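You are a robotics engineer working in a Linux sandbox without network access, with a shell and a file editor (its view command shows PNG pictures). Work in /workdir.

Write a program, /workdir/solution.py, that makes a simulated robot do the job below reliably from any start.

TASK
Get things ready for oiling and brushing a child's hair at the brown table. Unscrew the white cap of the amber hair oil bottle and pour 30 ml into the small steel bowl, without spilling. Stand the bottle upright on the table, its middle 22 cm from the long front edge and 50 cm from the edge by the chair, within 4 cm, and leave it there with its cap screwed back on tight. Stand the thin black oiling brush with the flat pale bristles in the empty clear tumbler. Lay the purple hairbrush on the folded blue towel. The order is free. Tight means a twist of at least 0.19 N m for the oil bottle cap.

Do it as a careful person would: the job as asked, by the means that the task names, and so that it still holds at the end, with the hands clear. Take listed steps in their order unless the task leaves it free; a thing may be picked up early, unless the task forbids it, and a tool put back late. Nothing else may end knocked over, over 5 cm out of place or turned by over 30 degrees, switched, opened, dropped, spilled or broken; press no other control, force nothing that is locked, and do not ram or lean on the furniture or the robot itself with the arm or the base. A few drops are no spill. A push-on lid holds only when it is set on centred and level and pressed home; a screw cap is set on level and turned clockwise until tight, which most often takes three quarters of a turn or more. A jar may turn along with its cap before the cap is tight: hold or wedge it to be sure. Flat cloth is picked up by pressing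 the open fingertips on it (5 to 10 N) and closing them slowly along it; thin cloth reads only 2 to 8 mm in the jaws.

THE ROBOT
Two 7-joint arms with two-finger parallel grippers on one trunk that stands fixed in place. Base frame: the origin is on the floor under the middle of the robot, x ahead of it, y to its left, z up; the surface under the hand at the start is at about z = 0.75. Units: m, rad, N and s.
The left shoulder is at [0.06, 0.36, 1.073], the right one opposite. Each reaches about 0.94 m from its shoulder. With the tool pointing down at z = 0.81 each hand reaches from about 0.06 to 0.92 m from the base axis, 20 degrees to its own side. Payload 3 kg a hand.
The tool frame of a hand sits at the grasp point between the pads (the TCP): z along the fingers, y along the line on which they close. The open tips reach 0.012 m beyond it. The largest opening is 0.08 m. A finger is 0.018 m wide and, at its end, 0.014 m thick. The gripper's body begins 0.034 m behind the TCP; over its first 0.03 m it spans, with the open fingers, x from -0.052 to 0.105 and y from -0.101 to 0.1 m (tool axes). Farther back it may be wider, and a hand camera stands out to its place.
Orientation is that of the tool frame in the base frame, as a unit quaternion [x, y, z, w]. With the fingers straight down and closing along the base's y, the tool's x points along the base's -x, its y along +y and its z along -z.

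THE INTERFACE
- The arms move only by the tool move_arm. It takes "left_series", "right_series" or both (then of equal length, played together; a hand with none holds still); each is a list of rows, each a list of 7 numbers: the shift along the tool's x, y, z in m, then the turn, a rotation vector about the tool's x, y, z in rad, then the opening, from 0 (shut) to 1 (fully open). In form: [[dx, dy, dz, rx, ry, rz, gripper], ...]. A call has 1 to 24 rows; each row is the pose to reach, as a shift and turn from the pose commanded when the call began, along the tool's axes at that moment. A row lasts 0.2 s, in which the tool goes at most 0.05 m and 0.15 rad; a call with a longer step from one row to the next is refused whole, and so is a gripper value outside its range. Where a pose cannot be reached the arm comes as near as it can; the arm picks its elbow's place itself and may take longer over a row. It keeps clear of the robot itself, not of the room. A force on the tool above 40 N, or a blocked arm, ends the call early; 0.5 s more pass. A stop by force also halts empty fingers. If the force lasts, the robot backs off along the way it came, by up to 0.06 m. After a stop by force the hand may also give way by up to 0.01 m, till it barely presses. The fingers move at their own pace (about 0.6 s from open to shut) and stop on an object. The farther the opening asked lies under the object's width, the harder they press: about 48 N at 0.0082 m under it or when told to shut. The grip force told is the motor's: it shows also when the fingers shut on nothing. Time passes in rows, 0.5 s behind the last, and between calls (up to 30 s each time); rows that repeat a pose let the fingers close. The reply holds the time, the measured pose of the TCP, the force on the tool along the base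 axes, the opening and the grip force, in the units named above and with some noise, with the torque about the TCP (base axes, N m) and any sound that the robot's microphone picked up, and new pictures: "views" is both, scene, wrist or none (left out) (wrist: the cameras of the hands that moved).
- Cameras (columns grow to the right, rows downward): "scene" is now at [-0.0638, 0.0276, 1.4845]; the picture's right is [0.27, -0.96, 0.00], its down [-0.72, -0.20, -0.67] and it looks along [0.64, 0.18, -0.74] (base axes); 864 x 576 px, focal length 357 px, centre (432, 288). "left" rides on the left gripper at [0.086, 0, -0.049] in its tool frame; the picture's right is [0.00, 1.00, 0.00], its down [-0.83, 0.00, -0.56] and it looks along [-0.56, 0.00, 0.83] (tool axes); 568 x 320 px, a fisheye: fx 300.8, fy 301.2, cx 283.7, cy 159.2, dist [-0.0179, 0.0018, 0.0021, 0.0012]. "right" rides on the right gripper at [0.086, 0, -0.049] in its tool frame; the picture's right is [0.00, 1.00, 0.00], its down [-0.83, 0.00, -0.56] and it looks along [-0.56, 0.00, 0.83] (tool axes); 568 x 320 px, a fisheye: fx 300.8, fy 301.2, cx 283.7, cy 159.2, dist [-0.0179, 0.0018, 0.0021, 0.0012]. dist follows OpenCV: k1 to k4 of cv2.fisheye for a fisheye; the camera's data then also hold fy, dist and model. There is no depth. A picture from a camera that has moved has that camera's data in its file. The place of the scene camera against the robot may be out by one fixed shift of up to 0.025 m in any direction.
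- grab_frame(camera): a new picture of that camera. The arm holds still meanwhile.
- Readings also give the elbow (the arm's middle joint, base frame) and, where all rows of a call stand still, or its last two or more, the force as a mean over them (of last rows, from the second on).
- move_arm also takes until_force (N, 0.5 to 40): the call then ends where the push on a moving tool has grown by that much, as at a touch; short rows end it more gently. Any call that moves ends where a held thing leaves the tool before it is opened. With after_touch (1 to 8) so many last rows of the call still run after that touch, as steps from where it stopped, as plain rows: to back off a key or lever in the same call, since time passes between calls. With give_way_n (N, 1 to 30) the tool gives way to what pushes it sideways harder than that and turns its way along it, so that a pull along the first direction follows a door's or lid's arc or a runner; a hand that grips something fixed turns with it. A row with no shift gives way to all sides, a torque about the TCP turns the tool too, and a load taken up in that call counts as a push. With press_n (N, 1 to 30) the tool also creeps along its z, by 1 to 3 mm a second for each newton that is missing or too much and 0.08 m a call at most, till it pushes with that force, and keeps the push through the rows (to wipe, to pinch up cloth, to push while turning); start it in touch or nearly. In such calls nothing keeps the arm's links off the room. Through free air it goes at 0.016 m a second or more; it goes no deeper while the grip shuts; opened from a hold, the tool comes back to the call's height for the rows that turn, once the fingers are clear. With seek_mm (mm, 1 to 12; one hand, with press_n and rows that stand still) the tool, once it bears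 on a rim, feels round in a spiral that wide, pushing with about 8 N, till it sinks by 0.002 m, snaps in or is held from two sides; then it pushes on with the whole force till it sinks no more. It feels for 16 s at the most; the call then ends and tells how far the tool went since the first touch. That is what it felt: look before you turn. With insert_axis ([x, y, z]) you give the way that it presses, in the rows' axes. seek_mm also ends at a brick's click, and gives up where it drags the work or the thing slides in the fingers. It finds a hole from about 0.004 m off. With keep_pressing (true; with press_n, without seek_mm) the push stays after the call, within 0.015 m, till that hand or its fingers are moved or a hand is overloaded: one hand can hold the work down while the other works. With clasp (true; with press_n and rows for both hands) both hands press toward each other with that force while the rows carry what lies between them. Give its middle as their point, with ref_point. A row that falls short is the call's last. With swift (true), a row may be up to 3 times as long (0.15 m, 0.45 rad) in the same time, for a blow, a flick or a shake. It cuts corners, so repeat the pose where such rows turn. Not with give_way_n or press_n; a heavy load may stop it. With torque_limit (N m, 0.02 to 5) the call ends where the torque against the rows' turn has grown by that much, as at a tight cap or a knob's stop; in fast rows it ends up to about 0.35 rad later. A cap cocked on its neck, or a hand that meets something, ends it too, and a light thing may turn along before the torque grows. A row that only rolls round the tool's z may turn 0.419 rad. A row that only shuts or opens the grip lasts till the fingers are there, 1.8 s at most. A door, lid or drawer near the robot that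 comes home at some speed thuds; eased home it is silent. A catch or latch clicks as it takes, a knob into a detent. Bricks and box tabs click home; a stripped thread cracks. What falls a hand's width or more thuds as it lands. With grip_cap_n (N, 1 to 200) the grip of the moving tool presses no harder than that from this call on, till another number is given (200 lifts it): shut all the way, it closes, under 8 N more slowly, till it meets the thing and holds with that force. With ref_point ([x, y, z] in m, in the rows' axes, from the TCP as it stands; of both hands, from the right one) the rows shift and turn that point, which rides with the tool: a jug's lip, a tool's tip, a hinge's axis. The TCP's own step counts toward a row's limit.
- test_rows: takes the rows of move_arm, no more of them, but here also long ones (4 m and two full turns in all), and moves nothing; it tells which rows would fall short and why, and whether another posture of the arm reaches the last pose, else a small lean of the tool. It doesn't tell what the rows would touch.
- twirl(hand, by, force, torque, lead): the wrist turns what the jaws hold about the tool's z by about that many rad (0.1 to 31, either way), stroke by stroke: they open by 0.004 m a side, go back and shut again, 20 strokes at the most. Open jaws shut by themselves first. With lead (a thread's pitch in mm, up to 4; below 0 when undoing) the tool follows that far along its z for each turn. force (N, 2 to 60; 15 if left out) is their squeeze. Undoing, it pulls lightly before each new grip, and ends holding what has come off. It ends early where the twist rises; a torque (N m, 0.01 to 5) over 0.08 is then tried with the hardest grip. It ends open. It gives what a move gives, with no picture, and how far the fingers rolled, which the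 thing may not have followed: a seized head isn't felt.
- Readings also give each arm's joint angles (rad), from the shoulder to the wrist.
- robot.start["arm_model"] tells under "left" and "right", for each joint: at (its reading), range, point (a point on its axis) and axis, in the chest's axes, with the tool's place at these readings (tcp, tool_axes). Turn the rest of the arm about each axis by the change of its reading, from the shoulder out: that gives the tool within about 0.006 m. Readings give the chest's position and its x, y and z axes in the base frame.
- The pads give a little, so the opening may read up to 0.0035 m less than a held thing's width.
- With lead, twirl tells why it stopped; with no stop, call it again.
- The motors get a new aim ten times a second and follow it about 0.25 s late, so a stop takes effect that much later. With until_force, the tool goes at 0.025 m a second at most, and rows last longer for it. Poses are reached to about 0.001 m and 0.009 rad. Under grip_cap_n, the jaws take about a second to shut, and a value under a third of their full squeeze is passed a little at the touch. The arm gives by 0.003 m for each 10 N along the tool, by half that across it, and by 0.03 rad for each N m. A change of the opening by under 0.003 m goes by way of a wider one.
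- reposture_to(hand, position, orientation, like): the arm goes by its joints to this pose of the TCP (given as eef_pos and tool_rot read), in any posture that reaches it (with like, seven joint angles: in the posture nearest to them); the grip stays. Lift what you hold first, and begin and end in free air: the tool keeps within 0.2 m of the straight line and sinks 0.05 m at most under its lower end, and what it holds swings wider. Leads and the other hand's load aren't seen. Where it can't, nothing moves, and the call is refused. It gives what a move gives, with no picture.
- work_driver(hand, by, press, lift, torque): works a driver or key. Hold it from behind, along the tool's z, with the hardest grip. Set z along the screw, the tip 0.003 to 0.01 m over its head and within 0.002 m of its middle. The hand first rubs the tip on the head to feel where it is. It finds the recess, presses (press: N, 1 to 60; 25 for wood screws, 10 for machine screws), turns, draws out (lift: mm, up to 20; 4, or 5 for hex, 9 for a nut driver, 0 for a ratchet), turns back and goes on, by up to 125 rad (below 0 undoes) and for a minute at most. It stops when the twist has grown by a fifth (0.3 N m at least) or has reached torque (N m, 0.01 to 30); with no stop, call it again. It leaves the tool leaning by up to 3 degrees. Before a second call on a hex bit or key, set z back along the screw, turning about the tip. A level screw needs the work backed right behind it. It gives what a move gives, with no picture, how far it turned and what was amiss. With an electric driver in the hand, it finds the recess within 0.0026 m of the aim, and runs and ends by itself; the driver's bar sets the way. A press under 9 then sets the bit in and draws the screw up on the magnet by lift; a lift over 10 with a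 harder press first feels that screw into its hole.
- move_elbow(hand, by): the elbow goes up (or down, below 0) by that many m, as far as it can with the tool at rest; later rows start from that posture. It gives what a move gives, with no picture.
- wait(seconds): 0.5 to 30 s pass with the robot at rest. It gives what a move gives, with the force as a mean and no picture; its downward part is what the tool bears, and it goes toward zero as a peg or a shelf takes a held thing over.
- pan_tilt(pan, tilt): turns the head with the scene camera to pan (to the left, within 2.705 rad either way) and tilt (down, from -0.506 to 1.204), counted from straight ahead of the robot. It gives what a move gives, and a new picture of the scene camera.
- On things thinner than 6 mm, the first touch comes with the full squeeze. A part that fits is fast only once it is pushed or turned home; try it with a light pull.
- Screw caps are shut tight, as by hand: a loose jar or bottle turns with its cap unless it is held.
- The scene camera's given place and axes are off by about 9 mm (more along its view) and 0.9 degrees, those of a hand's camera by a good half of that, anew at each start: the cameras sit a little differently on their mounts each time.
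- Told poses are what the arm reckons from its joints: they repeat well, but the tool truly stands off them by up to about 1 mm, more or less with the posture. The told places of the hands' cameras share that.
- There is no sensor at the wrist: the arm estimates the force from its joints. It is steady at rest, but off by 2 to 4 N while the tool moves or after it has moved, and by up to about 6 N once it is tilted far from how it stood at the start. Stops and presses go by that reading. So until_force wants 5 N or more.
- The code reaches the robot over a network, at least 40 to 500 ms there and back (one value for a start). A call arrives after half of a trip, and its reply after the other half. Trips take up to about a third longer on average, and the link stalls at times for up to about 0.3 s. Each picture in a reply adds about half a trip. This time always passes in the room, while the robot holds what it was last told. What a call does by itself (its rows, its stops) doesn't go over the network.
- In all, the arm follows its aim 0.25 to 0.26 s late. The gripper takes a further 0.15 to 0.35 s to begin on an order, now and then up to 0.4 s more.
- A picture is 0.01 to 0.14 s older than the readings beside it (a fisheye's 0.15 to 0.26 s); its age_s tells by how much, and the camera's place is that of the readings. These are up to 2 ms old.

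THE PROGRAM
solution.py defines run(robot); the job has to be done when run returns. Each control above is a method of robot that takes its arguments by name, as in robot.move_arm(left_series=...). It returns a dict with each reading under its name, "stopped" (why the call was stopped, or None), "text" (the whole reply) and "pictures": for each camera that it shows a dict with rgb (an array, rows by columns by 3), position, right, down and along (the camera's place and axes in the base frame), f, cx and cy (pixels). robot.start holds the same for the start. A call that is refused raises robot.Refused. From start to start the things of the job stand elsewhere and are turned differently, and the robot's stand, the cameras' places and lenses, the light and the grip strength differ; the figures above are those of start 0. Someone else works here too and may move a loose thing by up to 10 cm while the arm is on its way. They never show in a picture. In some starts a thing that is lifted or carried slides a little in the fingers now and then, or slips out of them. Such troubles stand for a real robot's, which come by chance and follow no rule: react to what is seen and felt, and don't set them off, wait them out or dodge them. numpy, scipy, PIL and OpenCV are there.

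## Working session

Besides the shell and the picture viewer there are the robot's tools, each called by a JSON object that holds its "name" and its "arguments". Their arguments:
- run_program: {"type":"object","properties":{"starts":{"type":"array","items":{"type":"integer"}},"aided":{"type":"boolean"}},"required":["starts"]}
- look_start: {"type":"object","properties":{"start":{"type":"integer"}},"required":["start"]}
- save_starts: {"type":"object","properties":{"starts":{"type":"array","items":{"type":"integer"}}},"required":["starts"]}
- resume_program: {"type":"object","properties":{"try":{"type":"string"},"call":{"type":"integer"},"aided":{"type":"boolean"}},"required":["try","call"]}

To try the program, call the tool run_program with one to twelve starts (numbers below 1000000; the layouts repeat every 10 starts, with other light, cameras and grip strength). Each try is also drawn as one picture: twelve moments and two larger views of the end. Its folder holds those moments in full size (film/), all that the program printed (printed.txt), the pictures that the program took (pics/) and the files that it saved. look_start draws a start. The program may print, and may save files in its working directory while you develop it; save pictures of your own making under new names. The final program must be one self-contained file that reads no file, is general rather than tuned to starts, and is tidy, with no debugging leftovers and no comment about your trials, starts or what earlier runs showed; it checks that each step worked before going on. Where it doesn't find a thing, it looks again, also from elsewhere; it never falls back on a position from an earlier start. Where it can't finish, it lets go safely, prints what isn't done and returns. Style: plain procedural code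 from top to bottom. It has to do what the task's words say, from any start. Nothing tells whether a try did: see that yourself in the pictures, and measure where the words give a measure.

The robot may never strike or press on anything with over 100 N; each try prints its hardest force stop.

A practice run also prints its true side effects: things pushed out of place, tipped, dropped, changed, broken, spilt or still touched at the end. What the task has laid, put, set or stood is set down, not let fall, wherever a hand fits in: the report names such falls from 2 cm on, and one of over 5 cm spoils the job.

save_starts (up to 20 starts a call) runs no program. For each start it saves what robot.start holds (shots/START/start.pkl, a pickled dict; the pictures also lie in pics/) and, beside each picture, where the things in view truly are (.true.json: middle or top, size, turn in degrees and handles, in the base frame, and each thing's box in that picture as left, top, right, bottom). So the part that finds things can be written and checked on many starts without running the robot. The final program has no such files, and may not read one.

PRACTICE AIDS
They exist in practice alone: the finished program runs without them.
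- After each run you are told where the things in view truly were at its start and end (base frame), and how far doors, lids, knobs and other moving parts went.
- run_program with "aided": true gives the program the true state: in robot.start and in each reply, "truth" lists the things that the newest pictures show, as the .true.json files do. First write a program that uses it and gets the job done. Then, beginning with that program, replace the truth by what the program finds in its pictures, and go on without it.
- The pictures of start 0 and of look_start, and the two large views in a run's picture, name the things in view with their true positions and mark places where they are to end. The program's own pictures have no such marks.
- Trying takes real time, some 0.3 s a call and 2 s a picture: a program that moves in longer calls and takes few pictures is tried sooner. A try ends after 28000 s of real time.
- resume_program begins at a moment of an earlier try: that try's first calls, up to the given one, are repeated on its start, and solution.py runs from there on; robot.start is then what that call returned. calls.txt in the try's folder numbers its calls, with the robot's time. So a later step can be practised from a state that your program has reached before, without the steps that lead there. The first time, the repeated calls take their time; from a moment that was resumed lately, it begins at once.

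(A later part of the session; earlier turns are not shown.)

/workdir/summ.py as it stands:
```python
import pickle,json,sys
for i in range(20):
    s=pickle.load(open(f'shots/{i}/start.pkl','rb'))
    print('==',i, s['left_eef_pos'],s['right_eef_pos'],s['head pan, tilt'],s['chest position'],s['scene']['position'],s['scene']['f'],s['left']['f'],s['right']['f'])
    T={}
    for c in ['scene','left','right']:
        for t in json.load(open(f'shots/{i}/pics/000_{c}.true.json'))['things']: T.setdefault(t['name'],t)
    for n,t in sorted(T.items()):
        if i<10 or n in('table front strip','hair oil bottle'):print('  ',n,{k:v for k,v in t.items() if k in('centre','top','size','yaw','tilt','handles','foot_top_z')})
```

View /workdir/v/a.png

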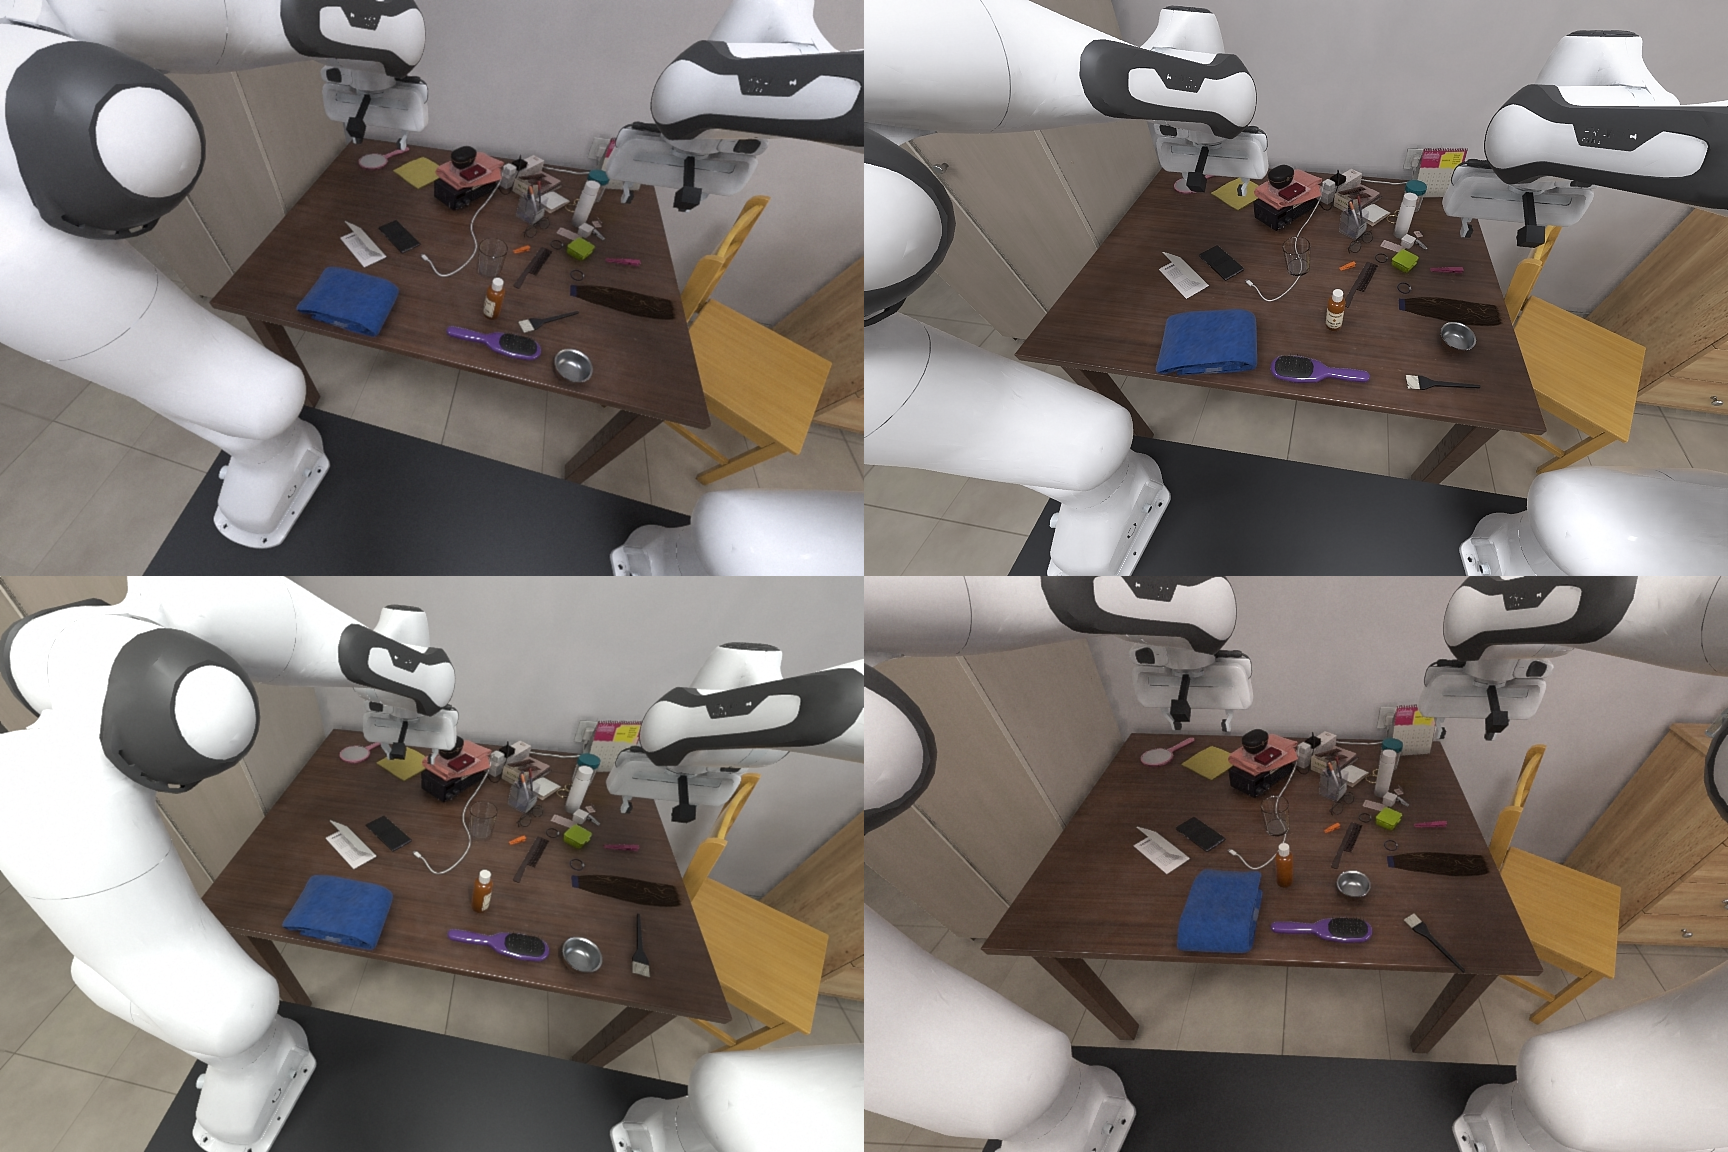

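View /workdir/v/b.png

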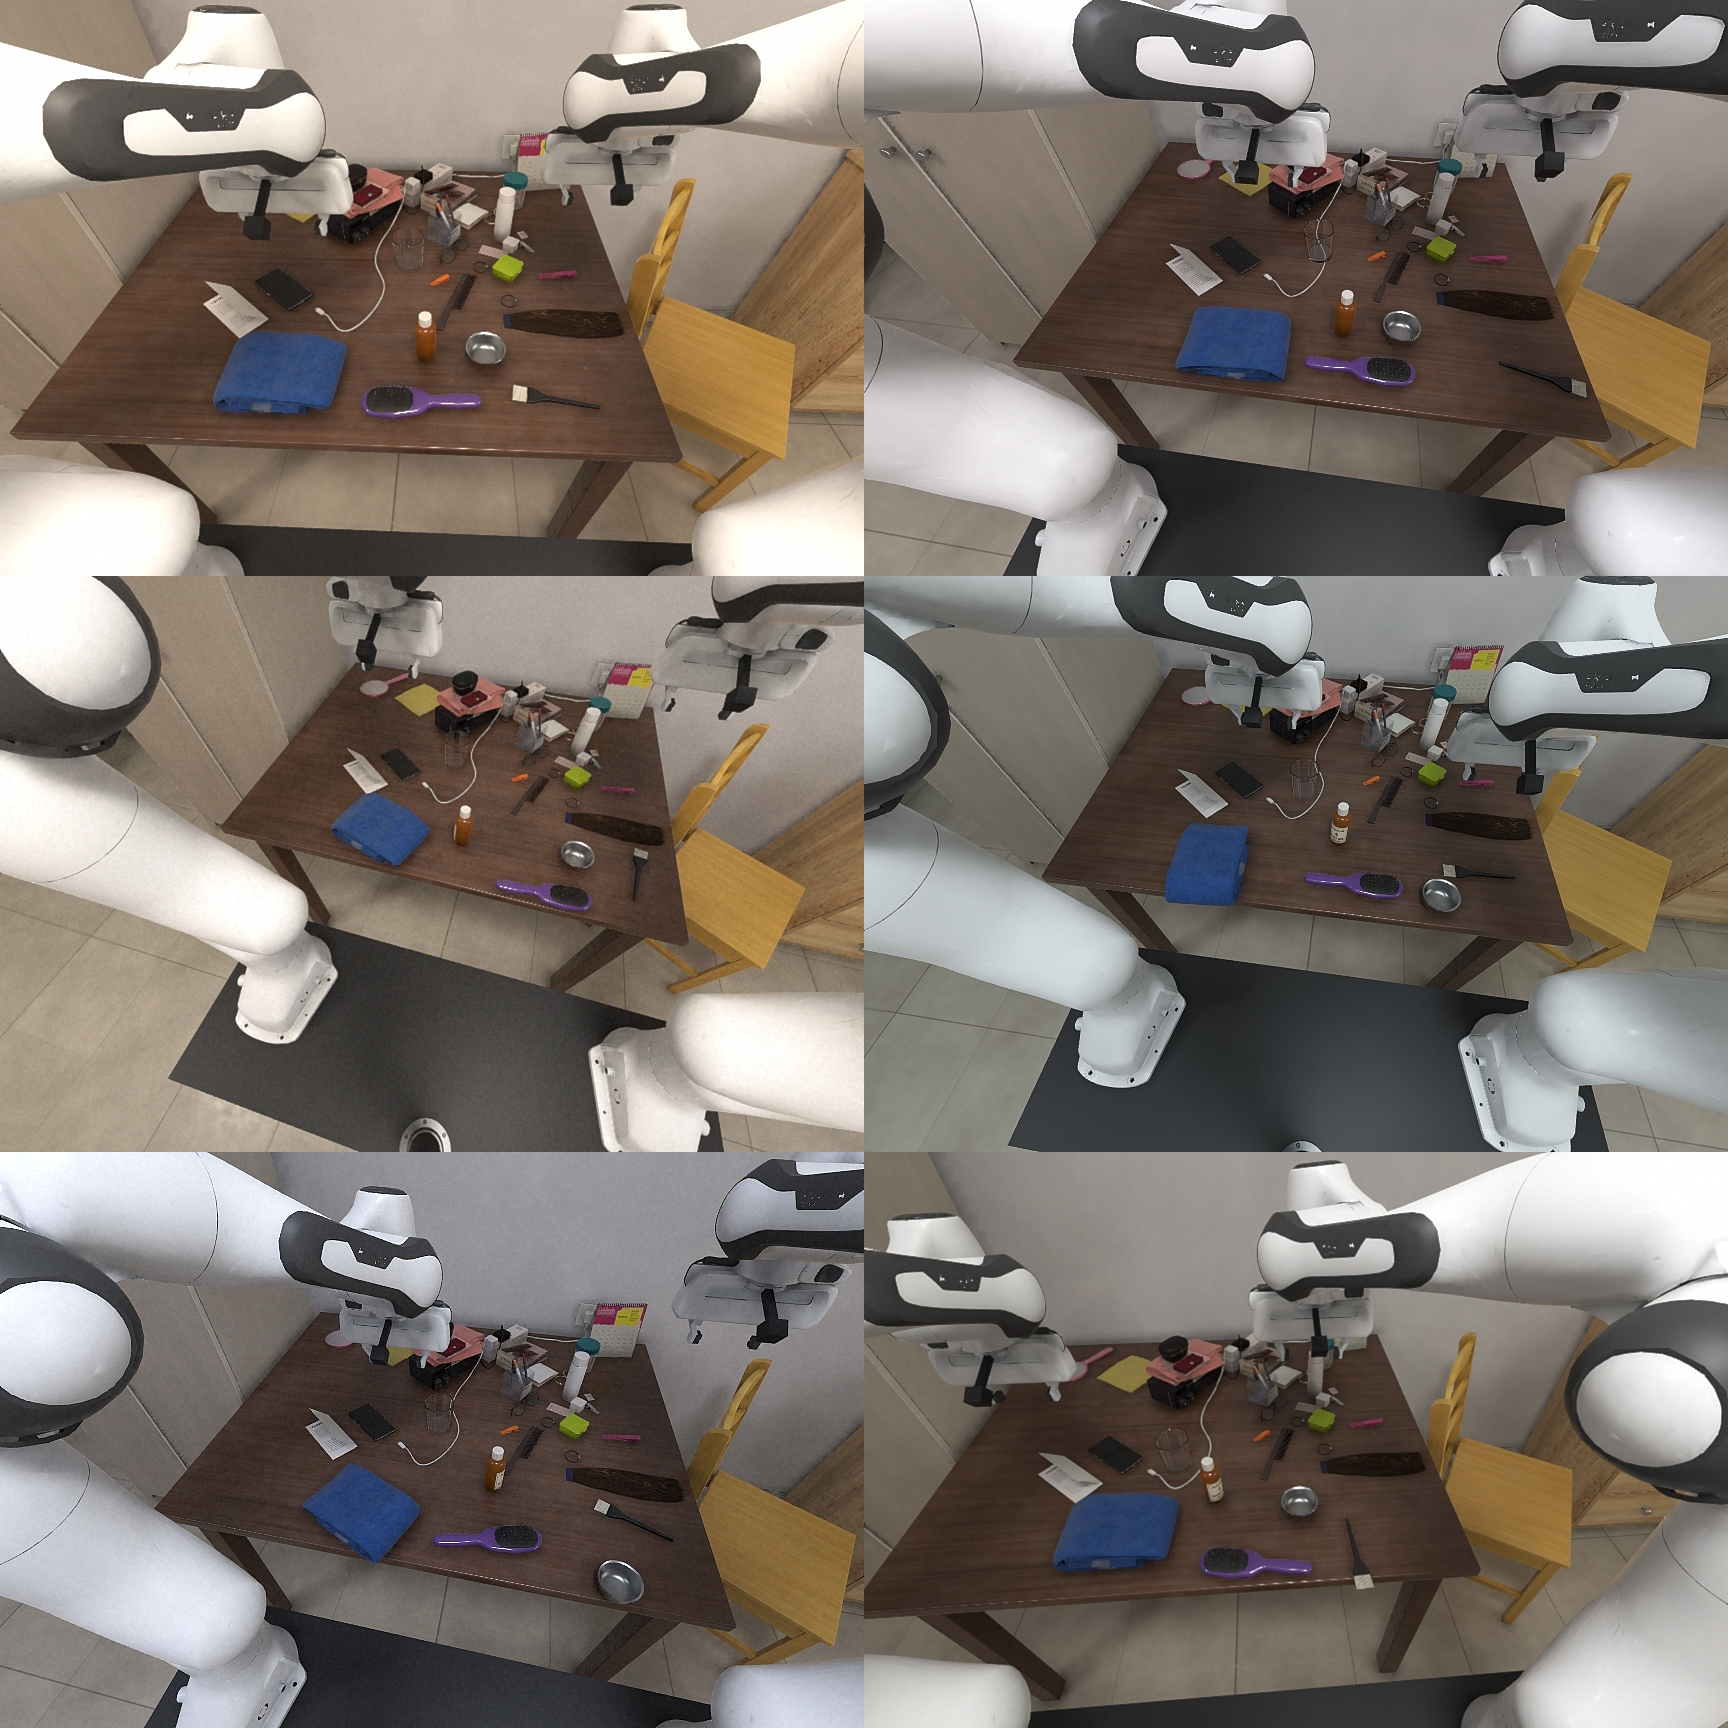

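```bash
cd /workdir; sed -i "s/s\['scene'\]/s['pictures']['scene']/g; s/s\['left'\]/s['pictures']['left']/g; s/s\['right'\]/s['pictures']['right']/g" summ.py; python3 summ.py | grep -v -E "phone|notice|hair band|plug|hair piece" | cut -c1-220
```

```text
== 0 [0.5776, 0.3104, 1.1593] [0.5353, -0.2197, 1.1442] [0.269, 0.84] [0.0001, -0.0001, 1.073] [-0.0638  0.0276  1.4845] 357.3 300.8 300.8
   folded hand towel {'centre': [0.453, 0.392, 0.777], 'size': [0.238, 0.176, 0.055], 'yaw': 86.0, 'tilt': 0, 'foot_top_z': [0.74, 0.813]}
   hair oil bottle {'centre': [0.518, 0.017, 0.811], 'size': [0.044, 0.044, 0.122], 'yaw': -152.0, 'tilt': 0, 'foot_top_z': [0.75, 0.872]}
   hairbrush {'centre': [0.431, 0.0, 0.77], 'size': [0.234, 0.068, 0.04], 'yaw': -90.0, 'tilt': 3, 'foot_top_z': [0.748, 0.792], 'handles': [[0.43, 0.07, 0.759]]}
   oil bottle cap {'centre': [0.518, 0.017, 0.869], 'size': [0.025, 0.024, 0.022], 'yaw': -152.0, 'tilt': 0, 'foot_top_z': [0.858, 0.88]}
   oiling brush {'centre': [0.539, -0.136, 0.754], 'size': [0.169, 0.034, 0.008], 'yaw': 122.0, 'tilt': 0, 'foot_top_z': [0.75, 0.758]}
   steel oil bowl {'centre': [0.397, -0.187, 0.769], 'size': [0.084, 0.082, 0.038], 'yaw': -57.0, 'tilt': 0, 'foot_top_z': [0.75, 0.788]}
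   table front strip {'top': [0.478, 0.14, 0.75], 'size': [1.2, 0.25], 'yaw': -90.0}
   tumbler {'centre': [0.677, 0.048, 0.796], 'size': [0.08, 0.078, 0.092], 'yaw': -132.0, 'tilt': 0, 'foot_top_z': [0.75, 0.842]}
== 1 [0.5329, 0.2531, 1.1255] [0.4605, -0.2566, 1.1327] [0.152, 0.824] [-0.0001, 0.0001, 1.0731] [-0.06    0.0159  1.4863] 355.8 300.8 300.8
   folded hand towel {'centre': [0.402, 0.295, 0.777], 'size': [0.238, 0.176, 0.055], 'yaw': 103.0, 'tilt': 0, 'foot_top_z': [0.74, 0.813]}
   hair oil bottle {'centre': [0.511, -0.009, 0.811], 'size': [0.044, 0.044, 0.122], 'yaw': -91.0, 'tilt': 0, 'foot_top_z': [0.75, 0.872]}
   hairbrush {'centre': [0.363, 0.013, 0.77], 'size': [0.234, 0.068, 0.04], 'yaw': 91.0, 'tilt': 3, 'foot_top_z': [0.748, 0.792], 'handles': [[0.365, -0.058, 0.759]]}
   oil bottle cap {'centre': [0.511, -0.009, 0.869], 'size': [0.025, 0.024, 0.022], 'yaw': -91.0, 'tilt': 0, 'foot_top_z': [0.858, 0.88]}
   oiling brush {'centre': [0.377, -0.275, 0.754], 'size': [0.169, 0.034, 0.008], 'yaw': 94.0, 'tilt': 0, 'foot_top_z': [0.75, 0.758]}
   steel oil bowl {'centre': [0.499, -0.317, 0.769], 'size': [0.084, 0.082, 0.038], 'yaw': 163.0, 'tilt': 0, 'foot_top_z': [0.75, 0.788]}
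   table front strip {'top': [0.428, 0.14, 0.75], 'size': [1.2, 0.25], 'yaw': -90.0}
   tumbler {'centre': [0.707, 0.116, 0.799], 'size': [0.08, 0.078, 0.092], 'yaw': 169.0, 'tilt': 5, 'foot_top_z': [0.749, 0.848]}
== 2 [0.6466, 0.2076, 1.0561] [0.5528, -0.2973, 1.0546] [0.182, 0.833] [-0.0001, 0.0, 1.0729] [-0.0613  0.0189  1.4853] 356.1 300.8 300.8
   charging cable {'centre': [0.801, 0.077, 0.762]}
   folded hand towel {'centre': [0.393, 0.339, 0.777], 'size': [0.238, 0.176, 0.055], 'yaw': 88.0, 'tilt': 0, 'foot_top_z': [0.74, 0.813]}
   hair oil bottle {'centre': [0.479, 0.001, 0.811], 'size': [0.044, 0.044, 0.122], 'yaw': 0.0, 'tilt': 0, 'foot_top_z': [0.75, 0.872]}
   hairbrush {'centre': [0.381, -0.05, 0.77], 'size': [0.234, 0.068, 0.04], 'yaw': -90.0, 'tilt': 3, 'foot_top_z': [0.748, 0.792], 'handles': [[0.38, 0.02, 0.759]]}
   oil bottle cap {'centre': [0.479, 0.001, 0.869], 'size': [0.025, 0.024, 0.022], 'yaw': 0.0, 'tilt': 0, 'foot_top_z': [0.858, 0.88]}
   oiling brush {'centre': [0.447, -0.378, 0.754], 'size': [0.169, 0.034, 0.008], 'yaw': 172.0, 'tilt': 0, 'foot_top_z': [0.75, 0.758]}
   pin box lid {'centre': [0.778, -0.257, 0.774], 'handles': [[0.76, -0.284, 0.772]]}
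   steel oil bowl {'centre': [0.371, -0.232, 0.769], 'size': [0.084, 0.082, 0.038], 'yaw': 168.0, 'tilt': 0, 'foot_top_z': [0.75, 0.788]}
   table front strip {'top': [0.428, 0.09, 0.75], 'size': [1.2, 0.25], 'yaw': -90.0}
   tumbler {'centre': [0.753, 0.027, 0.796], 'size': [0.08, 0.078, 0.092], 'yaw': -13.0, 'tilt': 0, 'foot_top_z': [0.75, 0.842]}
== 3 [0.6148, 0.1976, 1.1588] [0.6259, -0.3026, 1.149] [0.049, 0.812] [0.0001, 0.0, 1.0729] [-0.058   0.0052  1.4876] 366.1 300.8 300.8
   folded hand towel {'centre': [0.476, 0.184, 0.777], 'size': [0.238, 0.176, 0.055], 'yaw': -2.0, 'tilt': 0, 'foot_top_z': [0.74, 0.813]}
   hair oil bottle {'centre': [0.576, 0.044, 0.811], 'size': [0.044, 0.044, 0.122], 'yaw': 103.0, 'tilt': 0, 'foot_top_z': [0.75, 0.872]}
   hairbrush {'centre': [0.431, -0.05, 0.77], 'size': [0.234, 0.068, 0.04], 'yaw': -90.0, 'tilt': 3, 'foot_top_z': [0.748, 0.792], 'handles': [[0.43, 0.02, 0.759]]}
   oil bottle cap {'centre': [0.576, 0.044, 0.869], 'size': [0.025, 0.024, 0.022], 'yaw': 103.0, 'tilt': 0, 'foot_top_z': [0.858, 0.88]}
   oiling brush {'centre': [0.409, -0.309, 0.754], 'size': [0.169, 0.034, 0.008], 'yaw': 35.0, 'tilt': 0, 'foot_top_z': [0.75, 0.758]}
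   pin box {'centre': [0.828, -0.257, 0.76], 'size': [0.063, 0.057, 0.02], 'yaw': -34.0, 'tilt': 0, 'foot_top_z': [0.75, 0.77]}
   pin box lid {'centre': [0.828, -0.258, 0.774], 'handles': [[0.81, -0.285, 0.772]]}
   steel oil bowl {'centre': [0.549, -0.13, 0.769], 'size': [0.084, 0.082, 0.038], 'yaw': 165.0, 'tilt': 0, 'foot_top_z': [0.75, 0.788]}
   table front strip {'top': [0.478, 0.09, 0.75], 'size': [1.2, 0.25], 'yaw': -90.0}
   talc bottle cap {'centre': [0.972, -0.253, 0.889], 'size': [0.042, 0.041, 0.024], 'yaw': -36.0, 'tilt': 0, 'foot_top_z': [0.877, 0.902]}
   tumbler {'centre': [0.78, 0.08, 0.798], 'size': [0.08, 0.078, 0.092], 'yaw': -133.0, 'tilt': 4, 'foot_top_z': [0.749, 0.847]}
== 4 [0.4655, 0.2396, 1.1229] [0.5929, -0.2522, 1.0997] [0.033, 0.771] [0.0, -0.0, 1.0731] [-0.0551  0.0036  1.4919] 439.0 300.8 300.8
   folded hand towel {'centre': [0.44, 0.33, 0.777], 'size': [0.238, 0.176, 0.055], 'yaw': -90.0, 'tilt': 0, 'foot_top_z': [0.74, 0.813]}
   hair oil bottle {'centre': [0.507, 0.04, 0.811], 'size': [0.044, 0.044, 0.122], 'yaw': 70.0, 'tilt': 0, 'foot_top_z': [0.75, 0.872]}
   hairbrush {'centre': [0.39, 0.043, 0.77], 'size': [0.234, 0.068, 0.04], 'yaw': 92.0, 'tilt': 3, 'foot_top_z': [0.748, 0.792], 'handles': [[0.393, -0.028, 0.759]]}
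   oil bottle cap {'centre': [0.507, 0.04, 0.869], 'size': [0.025, 0.024, 0.022], 'yaw': 70.0, 'tilt': 0, 'foot_top_z': [0.858, 0.88]}
   oiling brush {'centre': [0.407, -0.222, 0.754], 'size': [0.169, 0.034, 0.008], 'yaw': 80.0, 'tilt': 0, 'foot_top_z': [0.75, 0.758]}
   pin box {'centre': [0.778, -0.157, 0.76], 'size': [0.063, 0.057, 0.02], 'yaw': -34.0, 'tilt': 0, 'foot_top_z': [0.75, 0.77]}
   pin box lid {'centre': [0.778, -0.158, 0.774], 'handles': [[0.76, -0.185, 0.772]]}
   section clip {'centre': [0.77, -0.285, 0.751], 'size': [0.095, 0.014, 0.002], 'yaw': -86.0, 'tilt': 0, 'foot_top_z': [0.75, 0.752]}
   section clip jaw {'centre': [0.77, -0.29, 0.758], 'handles': [[0.773, -0.329, 0.762]]}
   steel oil bowl {'centre': [0.506, -0.086, 0.769], 'size': [0.084, 0.082, 0.038], 'yaw': -77.0, 'tilt': 0, 'foot_top_z': [0.75, 0.788]}
   table front strip {'top': [0.428, 0.19, 0.75], 'size': [1.2, 0.25], 'yaw': -90.0}
   talc bottle cap {'centre': [0.922, -0.153, 0.889], 'size': [0.042, 0.041, 0.024], 'yaw': -36.0, 'tilt': 0, 'foot_top_z': [0.877, 0.902]}
   tumbler {'centre': [0.803, 0.098, 0.796], 'size': [0.08, 0.078, 0.092], 'yaw': -66.0, 'tilt': 0, 'foot_top_z': [0.75, 0.842]}
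== 5 [0.494, 0.1521, 1.1383] [0.5224, -0.24, 1.1623] [0.14, 0.848] [-0.0002, -0.0001, 1.073] [-0.0617  0.0144  1.4837] 393.7 300.8 300.8
   folded hand towel {'centre': [0.406, 0.226, 0.777], 'size': [0.238, 0.176, 0.055], 'yaw': 92.0, 'tilt': 0, 'foot_top_z': [0.74, 0.813]}
   hair oil bottle {'centre': [0.481, -0.009, 0.811], 'size': [0.044, 0.044, 0.122], 'yaw': 81.0, 'tilt': 0, 'foot_top_z': [0.75, 0.872]}
   hairbrush {'centre': [0.381, -0.05, 0.77], 'size': [0.234, 0.068, 0.04], 'yaw': -90.0, 'tilt': 3, 'foot_top_z': [0.748, 0.792], 'handles': [[0.38, 0.02, 0.759]]}
   oil bottle cap {'centre': [0.481, -0.009, 0.869], 'size': [0.025, 0.024, 0.022], 'yaw': 81.0, 'tilt': 0, 'foot_top_z': [0.858, 0.88]}
   oiling brush {'centre': [0.416, -0.433, 0.754], 'size': [0.169, 0.034, 0.008], 'yaw': -105.0, 'tilt': 0, 'foot_top_z': [0.75, 0.758]}
   steel oil bowl {'centre': [0.486, -0.139, 0.769], 'size': [0.084, 0.082, 0.038], 'yaw': -21.0, 'tilt': 0, 'foot_top_z': [0.75, 0.788]}
   table front strip {'top': [0.428, 0.09, 0.75], 'size': [1.2, 0.25], 'yaw': -90.0}
   tumbler {'centre': [0.727, 0.072, 0.798], 'size': [0.08, 0.078, 0.092], 'yaw': -62.0, 'tilt': 4, 'foot_top_z': [0.749, 0.848]}
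== 6 [0.5599, 0.2801, 1.1564] [0.5776, -0.2788, 1.1563] [0.276, 0.998] [-0.0001, 0.0, 1.073] [-0.0773  0.0246  1.469 ] 330.0 300.8 300.8
   folded hand towel {'centre': [0.458, 0.314, 0.777], 'size': [0.238, 0.176, 0.055], 'yaw': -108.0, 'tilt': 0, 'foot_top_z': [0.74, 0.813]}
   hair oil bottle {'centre': [0.492, 0.088, 0.811], 'size': [0.044, 0.044, 0.122], 'yaw': 151.0, 'tilt': 0, 'foot_top_z': [0.75, 0.872]}
   hairbrush {'centre': [0.385, -0.143, 0.77], 'size': [0.234, 0.068, 0.04], 'yaw': -86.0, 'tilt': 3, 'foot_top_z': [0.748, 0.792], 'handles': [[0.38, -0.073, 0.759]]}
   oil bottle cap {'centre': [0.492, 0.088, 0.869], 'size': [0.025, 0.024, 0.022], 'yaw': 151.0, 'tilt': 0, 'foot_top_z': [0.858, 0.88]}
   oiling brush {'centre': [0.512, -0.378, 0.754], 'size': [0.169, 0.034, 0.008], 'yaw': -9.0, 'tilt': 0, 'foot_top_z': [0.75, 0.758]}
   steel oil bowl {'centre': [0.507, -0.214, 0.769], 'size': [0.084, 0.082, 0.038], 'yaw': -78.0, 'tilt': 0, 'foot_top_z': [0.75, 0.788]}
   table front strip {'top': [0.478, 0.14, 0.75], 'size': [1.2, 0.25], 'yaw': -90.0}
   tumbler {'centre': [0.808, 0.182, 0.796], 'size': [0.08, 0.078, 0.092], 'yaw': -58.0, 'tilt': 0, 'foot_top_z': [0.75, 0.842]}
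== 7 [0.5184, 0.1579, 1.0858] [0.4495, -0.2622, 1.0586] [0.14, 0.967] [-0.0, -0.0001, 1.0729] [-0.0717  0.013   1.472 ] 357.7 300.8 300.8
   charging cable {'centre': [0.801, 0.077, 0.762]}
   dressing comb {'centre': [0.67, -0.128, 0.752], 'size': [0.2, 0.038, 0.005], 'yaw': -20.0, 'tilt': 0, 'foot_top_z': [0.75, 0.755]}
   folded hand towel {'centre': [0.391, 0.3, 0.777], 'size': [0.238, 0.176, 0.055], 'yaw': 3.0, 'tilt': 0, 'foot_top_z': [0.74, 0.813]}
   hair oil bottle {'centre': [0.511, -0.007, 0.811], 'size': [0.044, 0.044, 0.122], 'yaw': -112.0, 'tilt': 0, 'foot_top_z': [0.75, 0.872]}
   hairbrush {'centre': [0.381, -0.05, 0.77], 'size': [0.234, 0.068, 0.04], 'yaw': -90.0, 'tilt': 3, 'foot_top_z': [0.748, 0.792], 'handles': [[0.38, 0.02, 0.759]]}
   oil bottle cap {'centre': [0.511, -0.007, 0.869], 'size': [0.025, 0.024, 0.022], 'yaw': -112.0, 'tilt': 0, 'foot_top_z': [0.858, 0.88]}
   oiling brush {'centre': [0.45, -0.352, 0.754], 'size': [0.169, 0.034, 0.008], 'yaw': 90.0, 'tilt': 0, 'foot_top_z': [0.75, 0.758]}
   pin box lid {'centre': [0.778, -0.258, 0.774], 'handles': [[0.76, -0.285, 0.772]]}
   steel oil bowl {'centre': [0.36, -0.246, 0.769], 'size': [0.084, 0.082, 0.038], 'yaw': -2.0, 'tilt': 0, 'foot_top_z': [0.75, 0.788]}
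   table front strip {'top': [0.428, 0.09, 0.75], 'size': [1.2, 0.25], 'yaw': -90.0}
   tumbler {'centre': [0.67, 0.103, 0.796], 'size': [0.08, 0.078, 0.092], 'yaw': -100.0, 'tilt': 0, 'foot_top_z': [0.75, 0.842]}
== 8 [0.5516, 0.2134, 1.0806] [0.5974, -0.3462, 1.1623] [0.206, 0.796] [-0.0, 0.0, 1.0728] [-0.0591  0.022   1.4891] 387.3 300.8 300.8
   charging cable {'centre': [0.801, 0.127, 0.762]}
   folded hand towel {'centre': [0.402, 0.279, 0.777], 'size': [0.238, 0.176, 0.055], 'yaw': 66.0, 'tilt': 0, 'foot_top_z': [0.74, 0.813]}
   hair oil bottle {'centre': [0.537, -0.007, 0.811], 'size': [0.044, 0.044, 0.122], 'yaw': -4.0, 'tilt': 0, 'foot_top_z': [0.75, 0.872]}
   hairbrush {'centre': [0.384, -0.011, 0.77], 'size': [0.234, 0.068, 0.04], 'yaw': -77.0, 'tilt': 3, 'foot_top_z': [0.748, 0.792], 'handles': [[0.368, 0.058, 0.759]]}
   oil bottle cap {'centre': [0.537, -0.007, 0.869], 'size': [0.025, 0.024, 0.022], 'yaw': -4.0, 'tilt': 0, 'foot_top_z': [0.858, 0.88]}
   oiling brush {'centre': [0.498, -0.328, 0.754], 'size': [0.169, 0.034, 0.008], 'yaw': 67.0, 'tilt': 0, 'foot_top_z': [0.75, 0.758]}
   section clip jaw {'centre': [0.77, -0.34, 0.758], 'handles': [[0.773, -0.379, 0.762]]}
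   steel oil bowl {'centre': [0.331, -0.27, 0.769], 'size': [0.084, 0.082, 0.038], 'yaw': 73.0, 'tilt': 0, 'foot_top_z': [0.75, 0.788]}
   table front strip {'top': [0.428, 0.14, 0.75], 'size': [1.2, 0.25], 'yaw': -90.0}
   talc bottle cap {'centre': [0.922, -0.203, 0.889], 'size': [0.042, 0.041, 0.024], 'yaw': -36.0, 'tilt': 0, 'foot_top_z': [0.877, 0.902]}
   tumbler {'centre': [0.716, 0.161, 0.796], 'size': [0.08, 0.078, 0.092], 'yaw': 5.0, 'tilt': 0, 'foot_top_z': [0.75, 0.842]}
== 9 [0.5555, 0.4113, 1.0941] [0.584, -0.0934, 1.139] [-0.091, 0.759] [0.0, 0.0, 1.0731] [-0.0545 -0.0099  1.4933] 408.4 300.8 300.8
   dressing comb {'centre': [0.72, -0.028, 0.752], 'size': [0.2, 0.038, 0.005], 'yaw': -20.0, 'tilt': 0, 'foot_top_z': [0.75, 0.755]}
   folded hand towel {'centre': [0.49, 0.33, 0.777], 'size': [0.238, 0.176, 0.055], 'yaw': -90.0, 'tilt': 0, 'foot_top_z': [0.74, 0.813]}
   hair oil bottle {'centre': [0.581, 0.13, 0.811], 'size': [0.044, 0.044, 0.122], 'yaw': -36.0, 'tilt': 0, 'foot_top_z': [0.75, 0.872]}
   hairbrush {'centre': [0.392, 0.032, 0.77], 'size': [0.234, 0.068, 0.04], 'yaw': 81.0, 'tilt': 3, 'foot_top_z': [0.748, 0.792], 'handles': [[0.382, -0.038, 0.759]]}
   oil bottle cap {'centre': [0.581, 0.13, 0.869], 'size': [0.025, 0.024, 0.022], 'yaw': -36.0, 'tilt': 0, 'foot_top_z': [0.858, 0.88]}
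   oiling brush {'centre': [0.41, -0.18, 0.754], 'size': [0.169, 0.034, 0.008], 'yaw': -177.0, 'tilt': 0, 'foot_top_z': [0.75, 0.758]}
   orange hair clip jaw {'centre': [0.789, 0.013, 0.758], 'handles': [[0.799, -0.003, 0.762]]}
   pin box lid {'centre': [0.828, -0.158, 0.774], 'handles': [[0.81, -0.185, 0.772]]}
   steel oil bowl {'centre': [0.53, -0.07, 0.769], 'size': [0.084, 0.082, 0.038], 'yaw': -90.0, 'tilt': 0, 'foot_top_z': [0.75, 0.788]}
   table front strip {'top': [0.478, 0.19, 0.75], 'size': [1.2, 0.25], 'yaw': -90.0}
   tumbler {'centre': [0.699, 0.231, 0.796], 'size': [0.08, 0.078, 0.092], 'yaw': 17.0, 'tilt': 0, 'foot_top_z': [0.75, 0.842]}
== 10 [0.5697, 0.2716, 1.1192] [0.6217, -0.2208, 1.0743] [0.202, 1.058] [-0.0001, -0.0, 1.0729] [-0.0811  0.017   1.464 ] 338.8 300.8 300.8
   hair oil bottle {'centre': [0.518, 0.017, 0.811], 'size': [0.044, 0.044, 0.122], 'yaw': -152.0, 'tilt': 0, 'foot_top_z': [0.75, 0.872]}
   table front strip {'top': [0.478, 0.14, 0.75], 'size': [1.2, 0.25], 'yaw': -90.0}
== 11 [0.5521, 0.2401, 1.0872] [0.4702, -0.2411, 1.1308] [0.185, 0.843] [0.0, -0.0, 1.0732] [-0.0621  0.0191  1.4842] 393.8 300.8 300.8
   hair oil bottle {'centre': [0.511, -0.009, 0.811], 'size': [0.044, 0.044, 0.122], 'yaw': -91.0, 'tilt': 0, 'foot_top_z': [0.75, 0.872]}
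   table front strip {'top': [0.428, 0.14, 0.75], 'size': [1.2, 0.25], 'yaw': -90.0}
== 12 [0.5918, 0.1811, 1.1239] [0.5342, -0.3373, 1.0636] [0.162, 0.752] [0.0002, 0.0, 1.073] [-0.0551  0.0179  1.4938] 358.6 300.8 300.8
   hair oil bottle {'centre': [0.479, 0.001, 0.811], 'size': [0.044, 0.044, 0.122], 'yaw': 0.0, 'tilt': 0, 'foot_top_z': [0.75, 0.872]}
   table front strip {'top': [0.428, 0.09, 0.75], 'size': [1.2, 0.25], 'yaw': -90.0}
== 13 [0.4998, 0.2534, 1.1192] [0.5504, -0.2504, 1.1369] [0.086, 0.808] [-0.0, 0.0001, 1.073] [-0.0581  0.0091  1.4878] 443.2 300.8 300.8
   hair oil bottle {'centre': [0.576, 0.044, 0.811], 'size': [0.044, 0.044, 0.122], 'yaw': 103.0, 'tilt': 0, 'foot_top_z': [0.75, 0.872]}
   table front strip {'top': [0.478, 0.09, 0.75], 'size': [1.2, 0.25], 'yaw': -90.0}
== 14 [0.5931, 0.3081, 1.1347] [0.6089, -0.2652, 1.0538] [-0.014, 0.902] [-0.0001, 0.0003, 1.0731] [-6.5200e-02 -1.4000e-03  1.4782e+00] 368.8 300.8 300.8
   hair oil bottle {'centre': [0.507, 0.04, 0.811], 'size': [0.044, 0.044, 0.122], 'yaw': 70.0, 'tilt': 0, 'foot_top_z': [0.75, 0.872]}
   table front strip {'top': [0.428, 0.19, 0.75], 'size': [1.2, 0.25], 'yaw': -90.0}
== 15 [0.5804, 0.2238, 1.1526] [0.4413, -0.2687, 1.1512] [0.131, 0.913] [-0.0002, -0.0, 1.0729] [-0.0669  0.0128  1.4772] 434.8 300.8 300.8
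   hair oil bottle {'centre': [0.481, -0.009, 0.811], 'size': [0.044, 0.044, 0.122], 'yaw': 81.0, 'tilt': 0, 'foot_top_z': [0.75, 0.872]}
   table front strip {'top': [0.428, 0.09, 0.75], 'size': [1.2, 0.25], 'yaw': -90.0}
== 16 [0.5797, 0.2492, 1.1141] [0.563, -0.2802, 1.0707] [0.178, 0.698] [0.0001, 0.0001, 1.0729] [-0.0519  0.0201  1.4999] 383.1 300.8 300.8
   hair oil bottle {'centre': [0.492, 0.088, 0.811], 'size': [0.044, 0.044, 0.122], 'yaw': 151.0, 'tilt': 0, 'foot_top_z': [0.75, 0.872]}
   table front strip {'top': [0.478, 0.14, 0.75], 'size': [1.2, 0.25], 'yaw': -90.0}
== 17 [0.553, 0.224, 1.1236] [0.4943, -0.2263, 1.126] [0.169, 1.009] [0.0002, 0.0, 1.0731] [-0.076   0.0151  1.4682] 424.3 300.8 300.8
   hair oil bottle {'centre': [0.511, -0.007, 0.811], 'size': [0.044, 0.044, 0.122], 'yaw': -112.0, 'tilt': 0, 'foot_top_z': [0.75, 0.872]}
   table front strip {'top': [0.428, 0.09, 0.75], 'size': [1.2, 0.25], 'yaw': -90.0}
== 18 [0.508, 0.232, 1.0988] [0.5939, -0.3351, 1.0829] [0.154, 0.951] [-0.0001, -0.0, 1.073] [-0.0705  0.0145  1.4735] 326.5 300.8 300.8
   hair oil bottle {'centre': [0.537, -0.007, 0.811], 'size': [0.044, 0.044, 0.122], 'yaw': -4.0, 'tilt': 0, 'foot_top_z': [0.75, 0.872]}
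   table front strip {'top': [0.428, 0.14, 0.75], 'size': [1.2, 0.25], 'yaw': -90.0}
== 19 [0.4811, 0.313, 1.1063] [0.6705, -0.1934, 1.0544] [-0.017, 0.908] [-0.0, 0.0, 1.0729] [-0.0657 -0.0016  1.4776] 411.2 300.8 300.8
   hair oil bottle {'centre': [0.581, 0.13, 0.811], 'size': [0.044, 0.044, 0.122], 'yaw': -36.0, 'tilt': 0, 'foot_top_z': [0.75, 0.872]}
   table front strip {'top': [0.478, 0.19, 0.75], 'size': [1.2, 0.25], 'yaw': -90.0}
```

{"name": "look_start", "arguments": {"start": 1}}

```text
clock: 0.0
left_eef_pos: [0.5329, 0.2531, 1.1255]
left_tool_rot: [0.0, 1.0, 0.0, 0.0]
left_ft_force: [0.0, 0.0, 0.0]
left_moment: [0.0, 0.0, 0.0]
left_opening: 0.0799
left_grasp_force: 0.0
left_joint angles: [0.122, -0.227, 0.093, 2.18, 0.023, 1.187, 0.202]
left_elbow: [0.0679, 0.3511, 1.3991]
right_eef_pos: [0.4605, -0.2566, 1.1327]
right_tool_rot: [0.0, 1.0, 0.001, 0.0]
right_ft_force: [0.0, 0.0, 0.0]
right_moment: [0.0, 0.0, 0.0]
right_opening: 0.0799
right_grasp_force: 0.1
right_joint angles: [0.124, -0.454, 0.112, 2.37, 0.054, 1.222, 0.206]
right_elbow: [-0.006, -0.3591, 1.3929]
chest position: [-0.0001, 0.0001, 1.0731]
chest axes: [[1.0, -0.0002, 0.0], [0.0002, 1.0, 0.0], [0.0, 0.0, 1.0]]
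head pan, tilt: [0.152, 0.824]
pictures: runs/002_start1/pics/000_scene.png, runs/002_start1/pics/000_right.png, runs/002_start1/pics/000_left.png
```

```bash
cd /workdir; python3 -c "
import cv2,numpy as np
im=cv2.imread('shots/4/pics/000_scene.png')[200:470,180:700]
cv2.imwrite('v/a.png',cv2.resize(im,None,fx=3,fy=3,interpolation=cv2.INTER_CUBIC))
ims=[cv2.imread(f'shots/{i}/pics/000_{c}.png') for i in range(4) for c in ('left','right')]
cv2.imwrite('v/b.png',np.vstack([np.hstack(ims[i:i+2]) for i in range(0,8,2)]))
"
```

```text
(no output)
```

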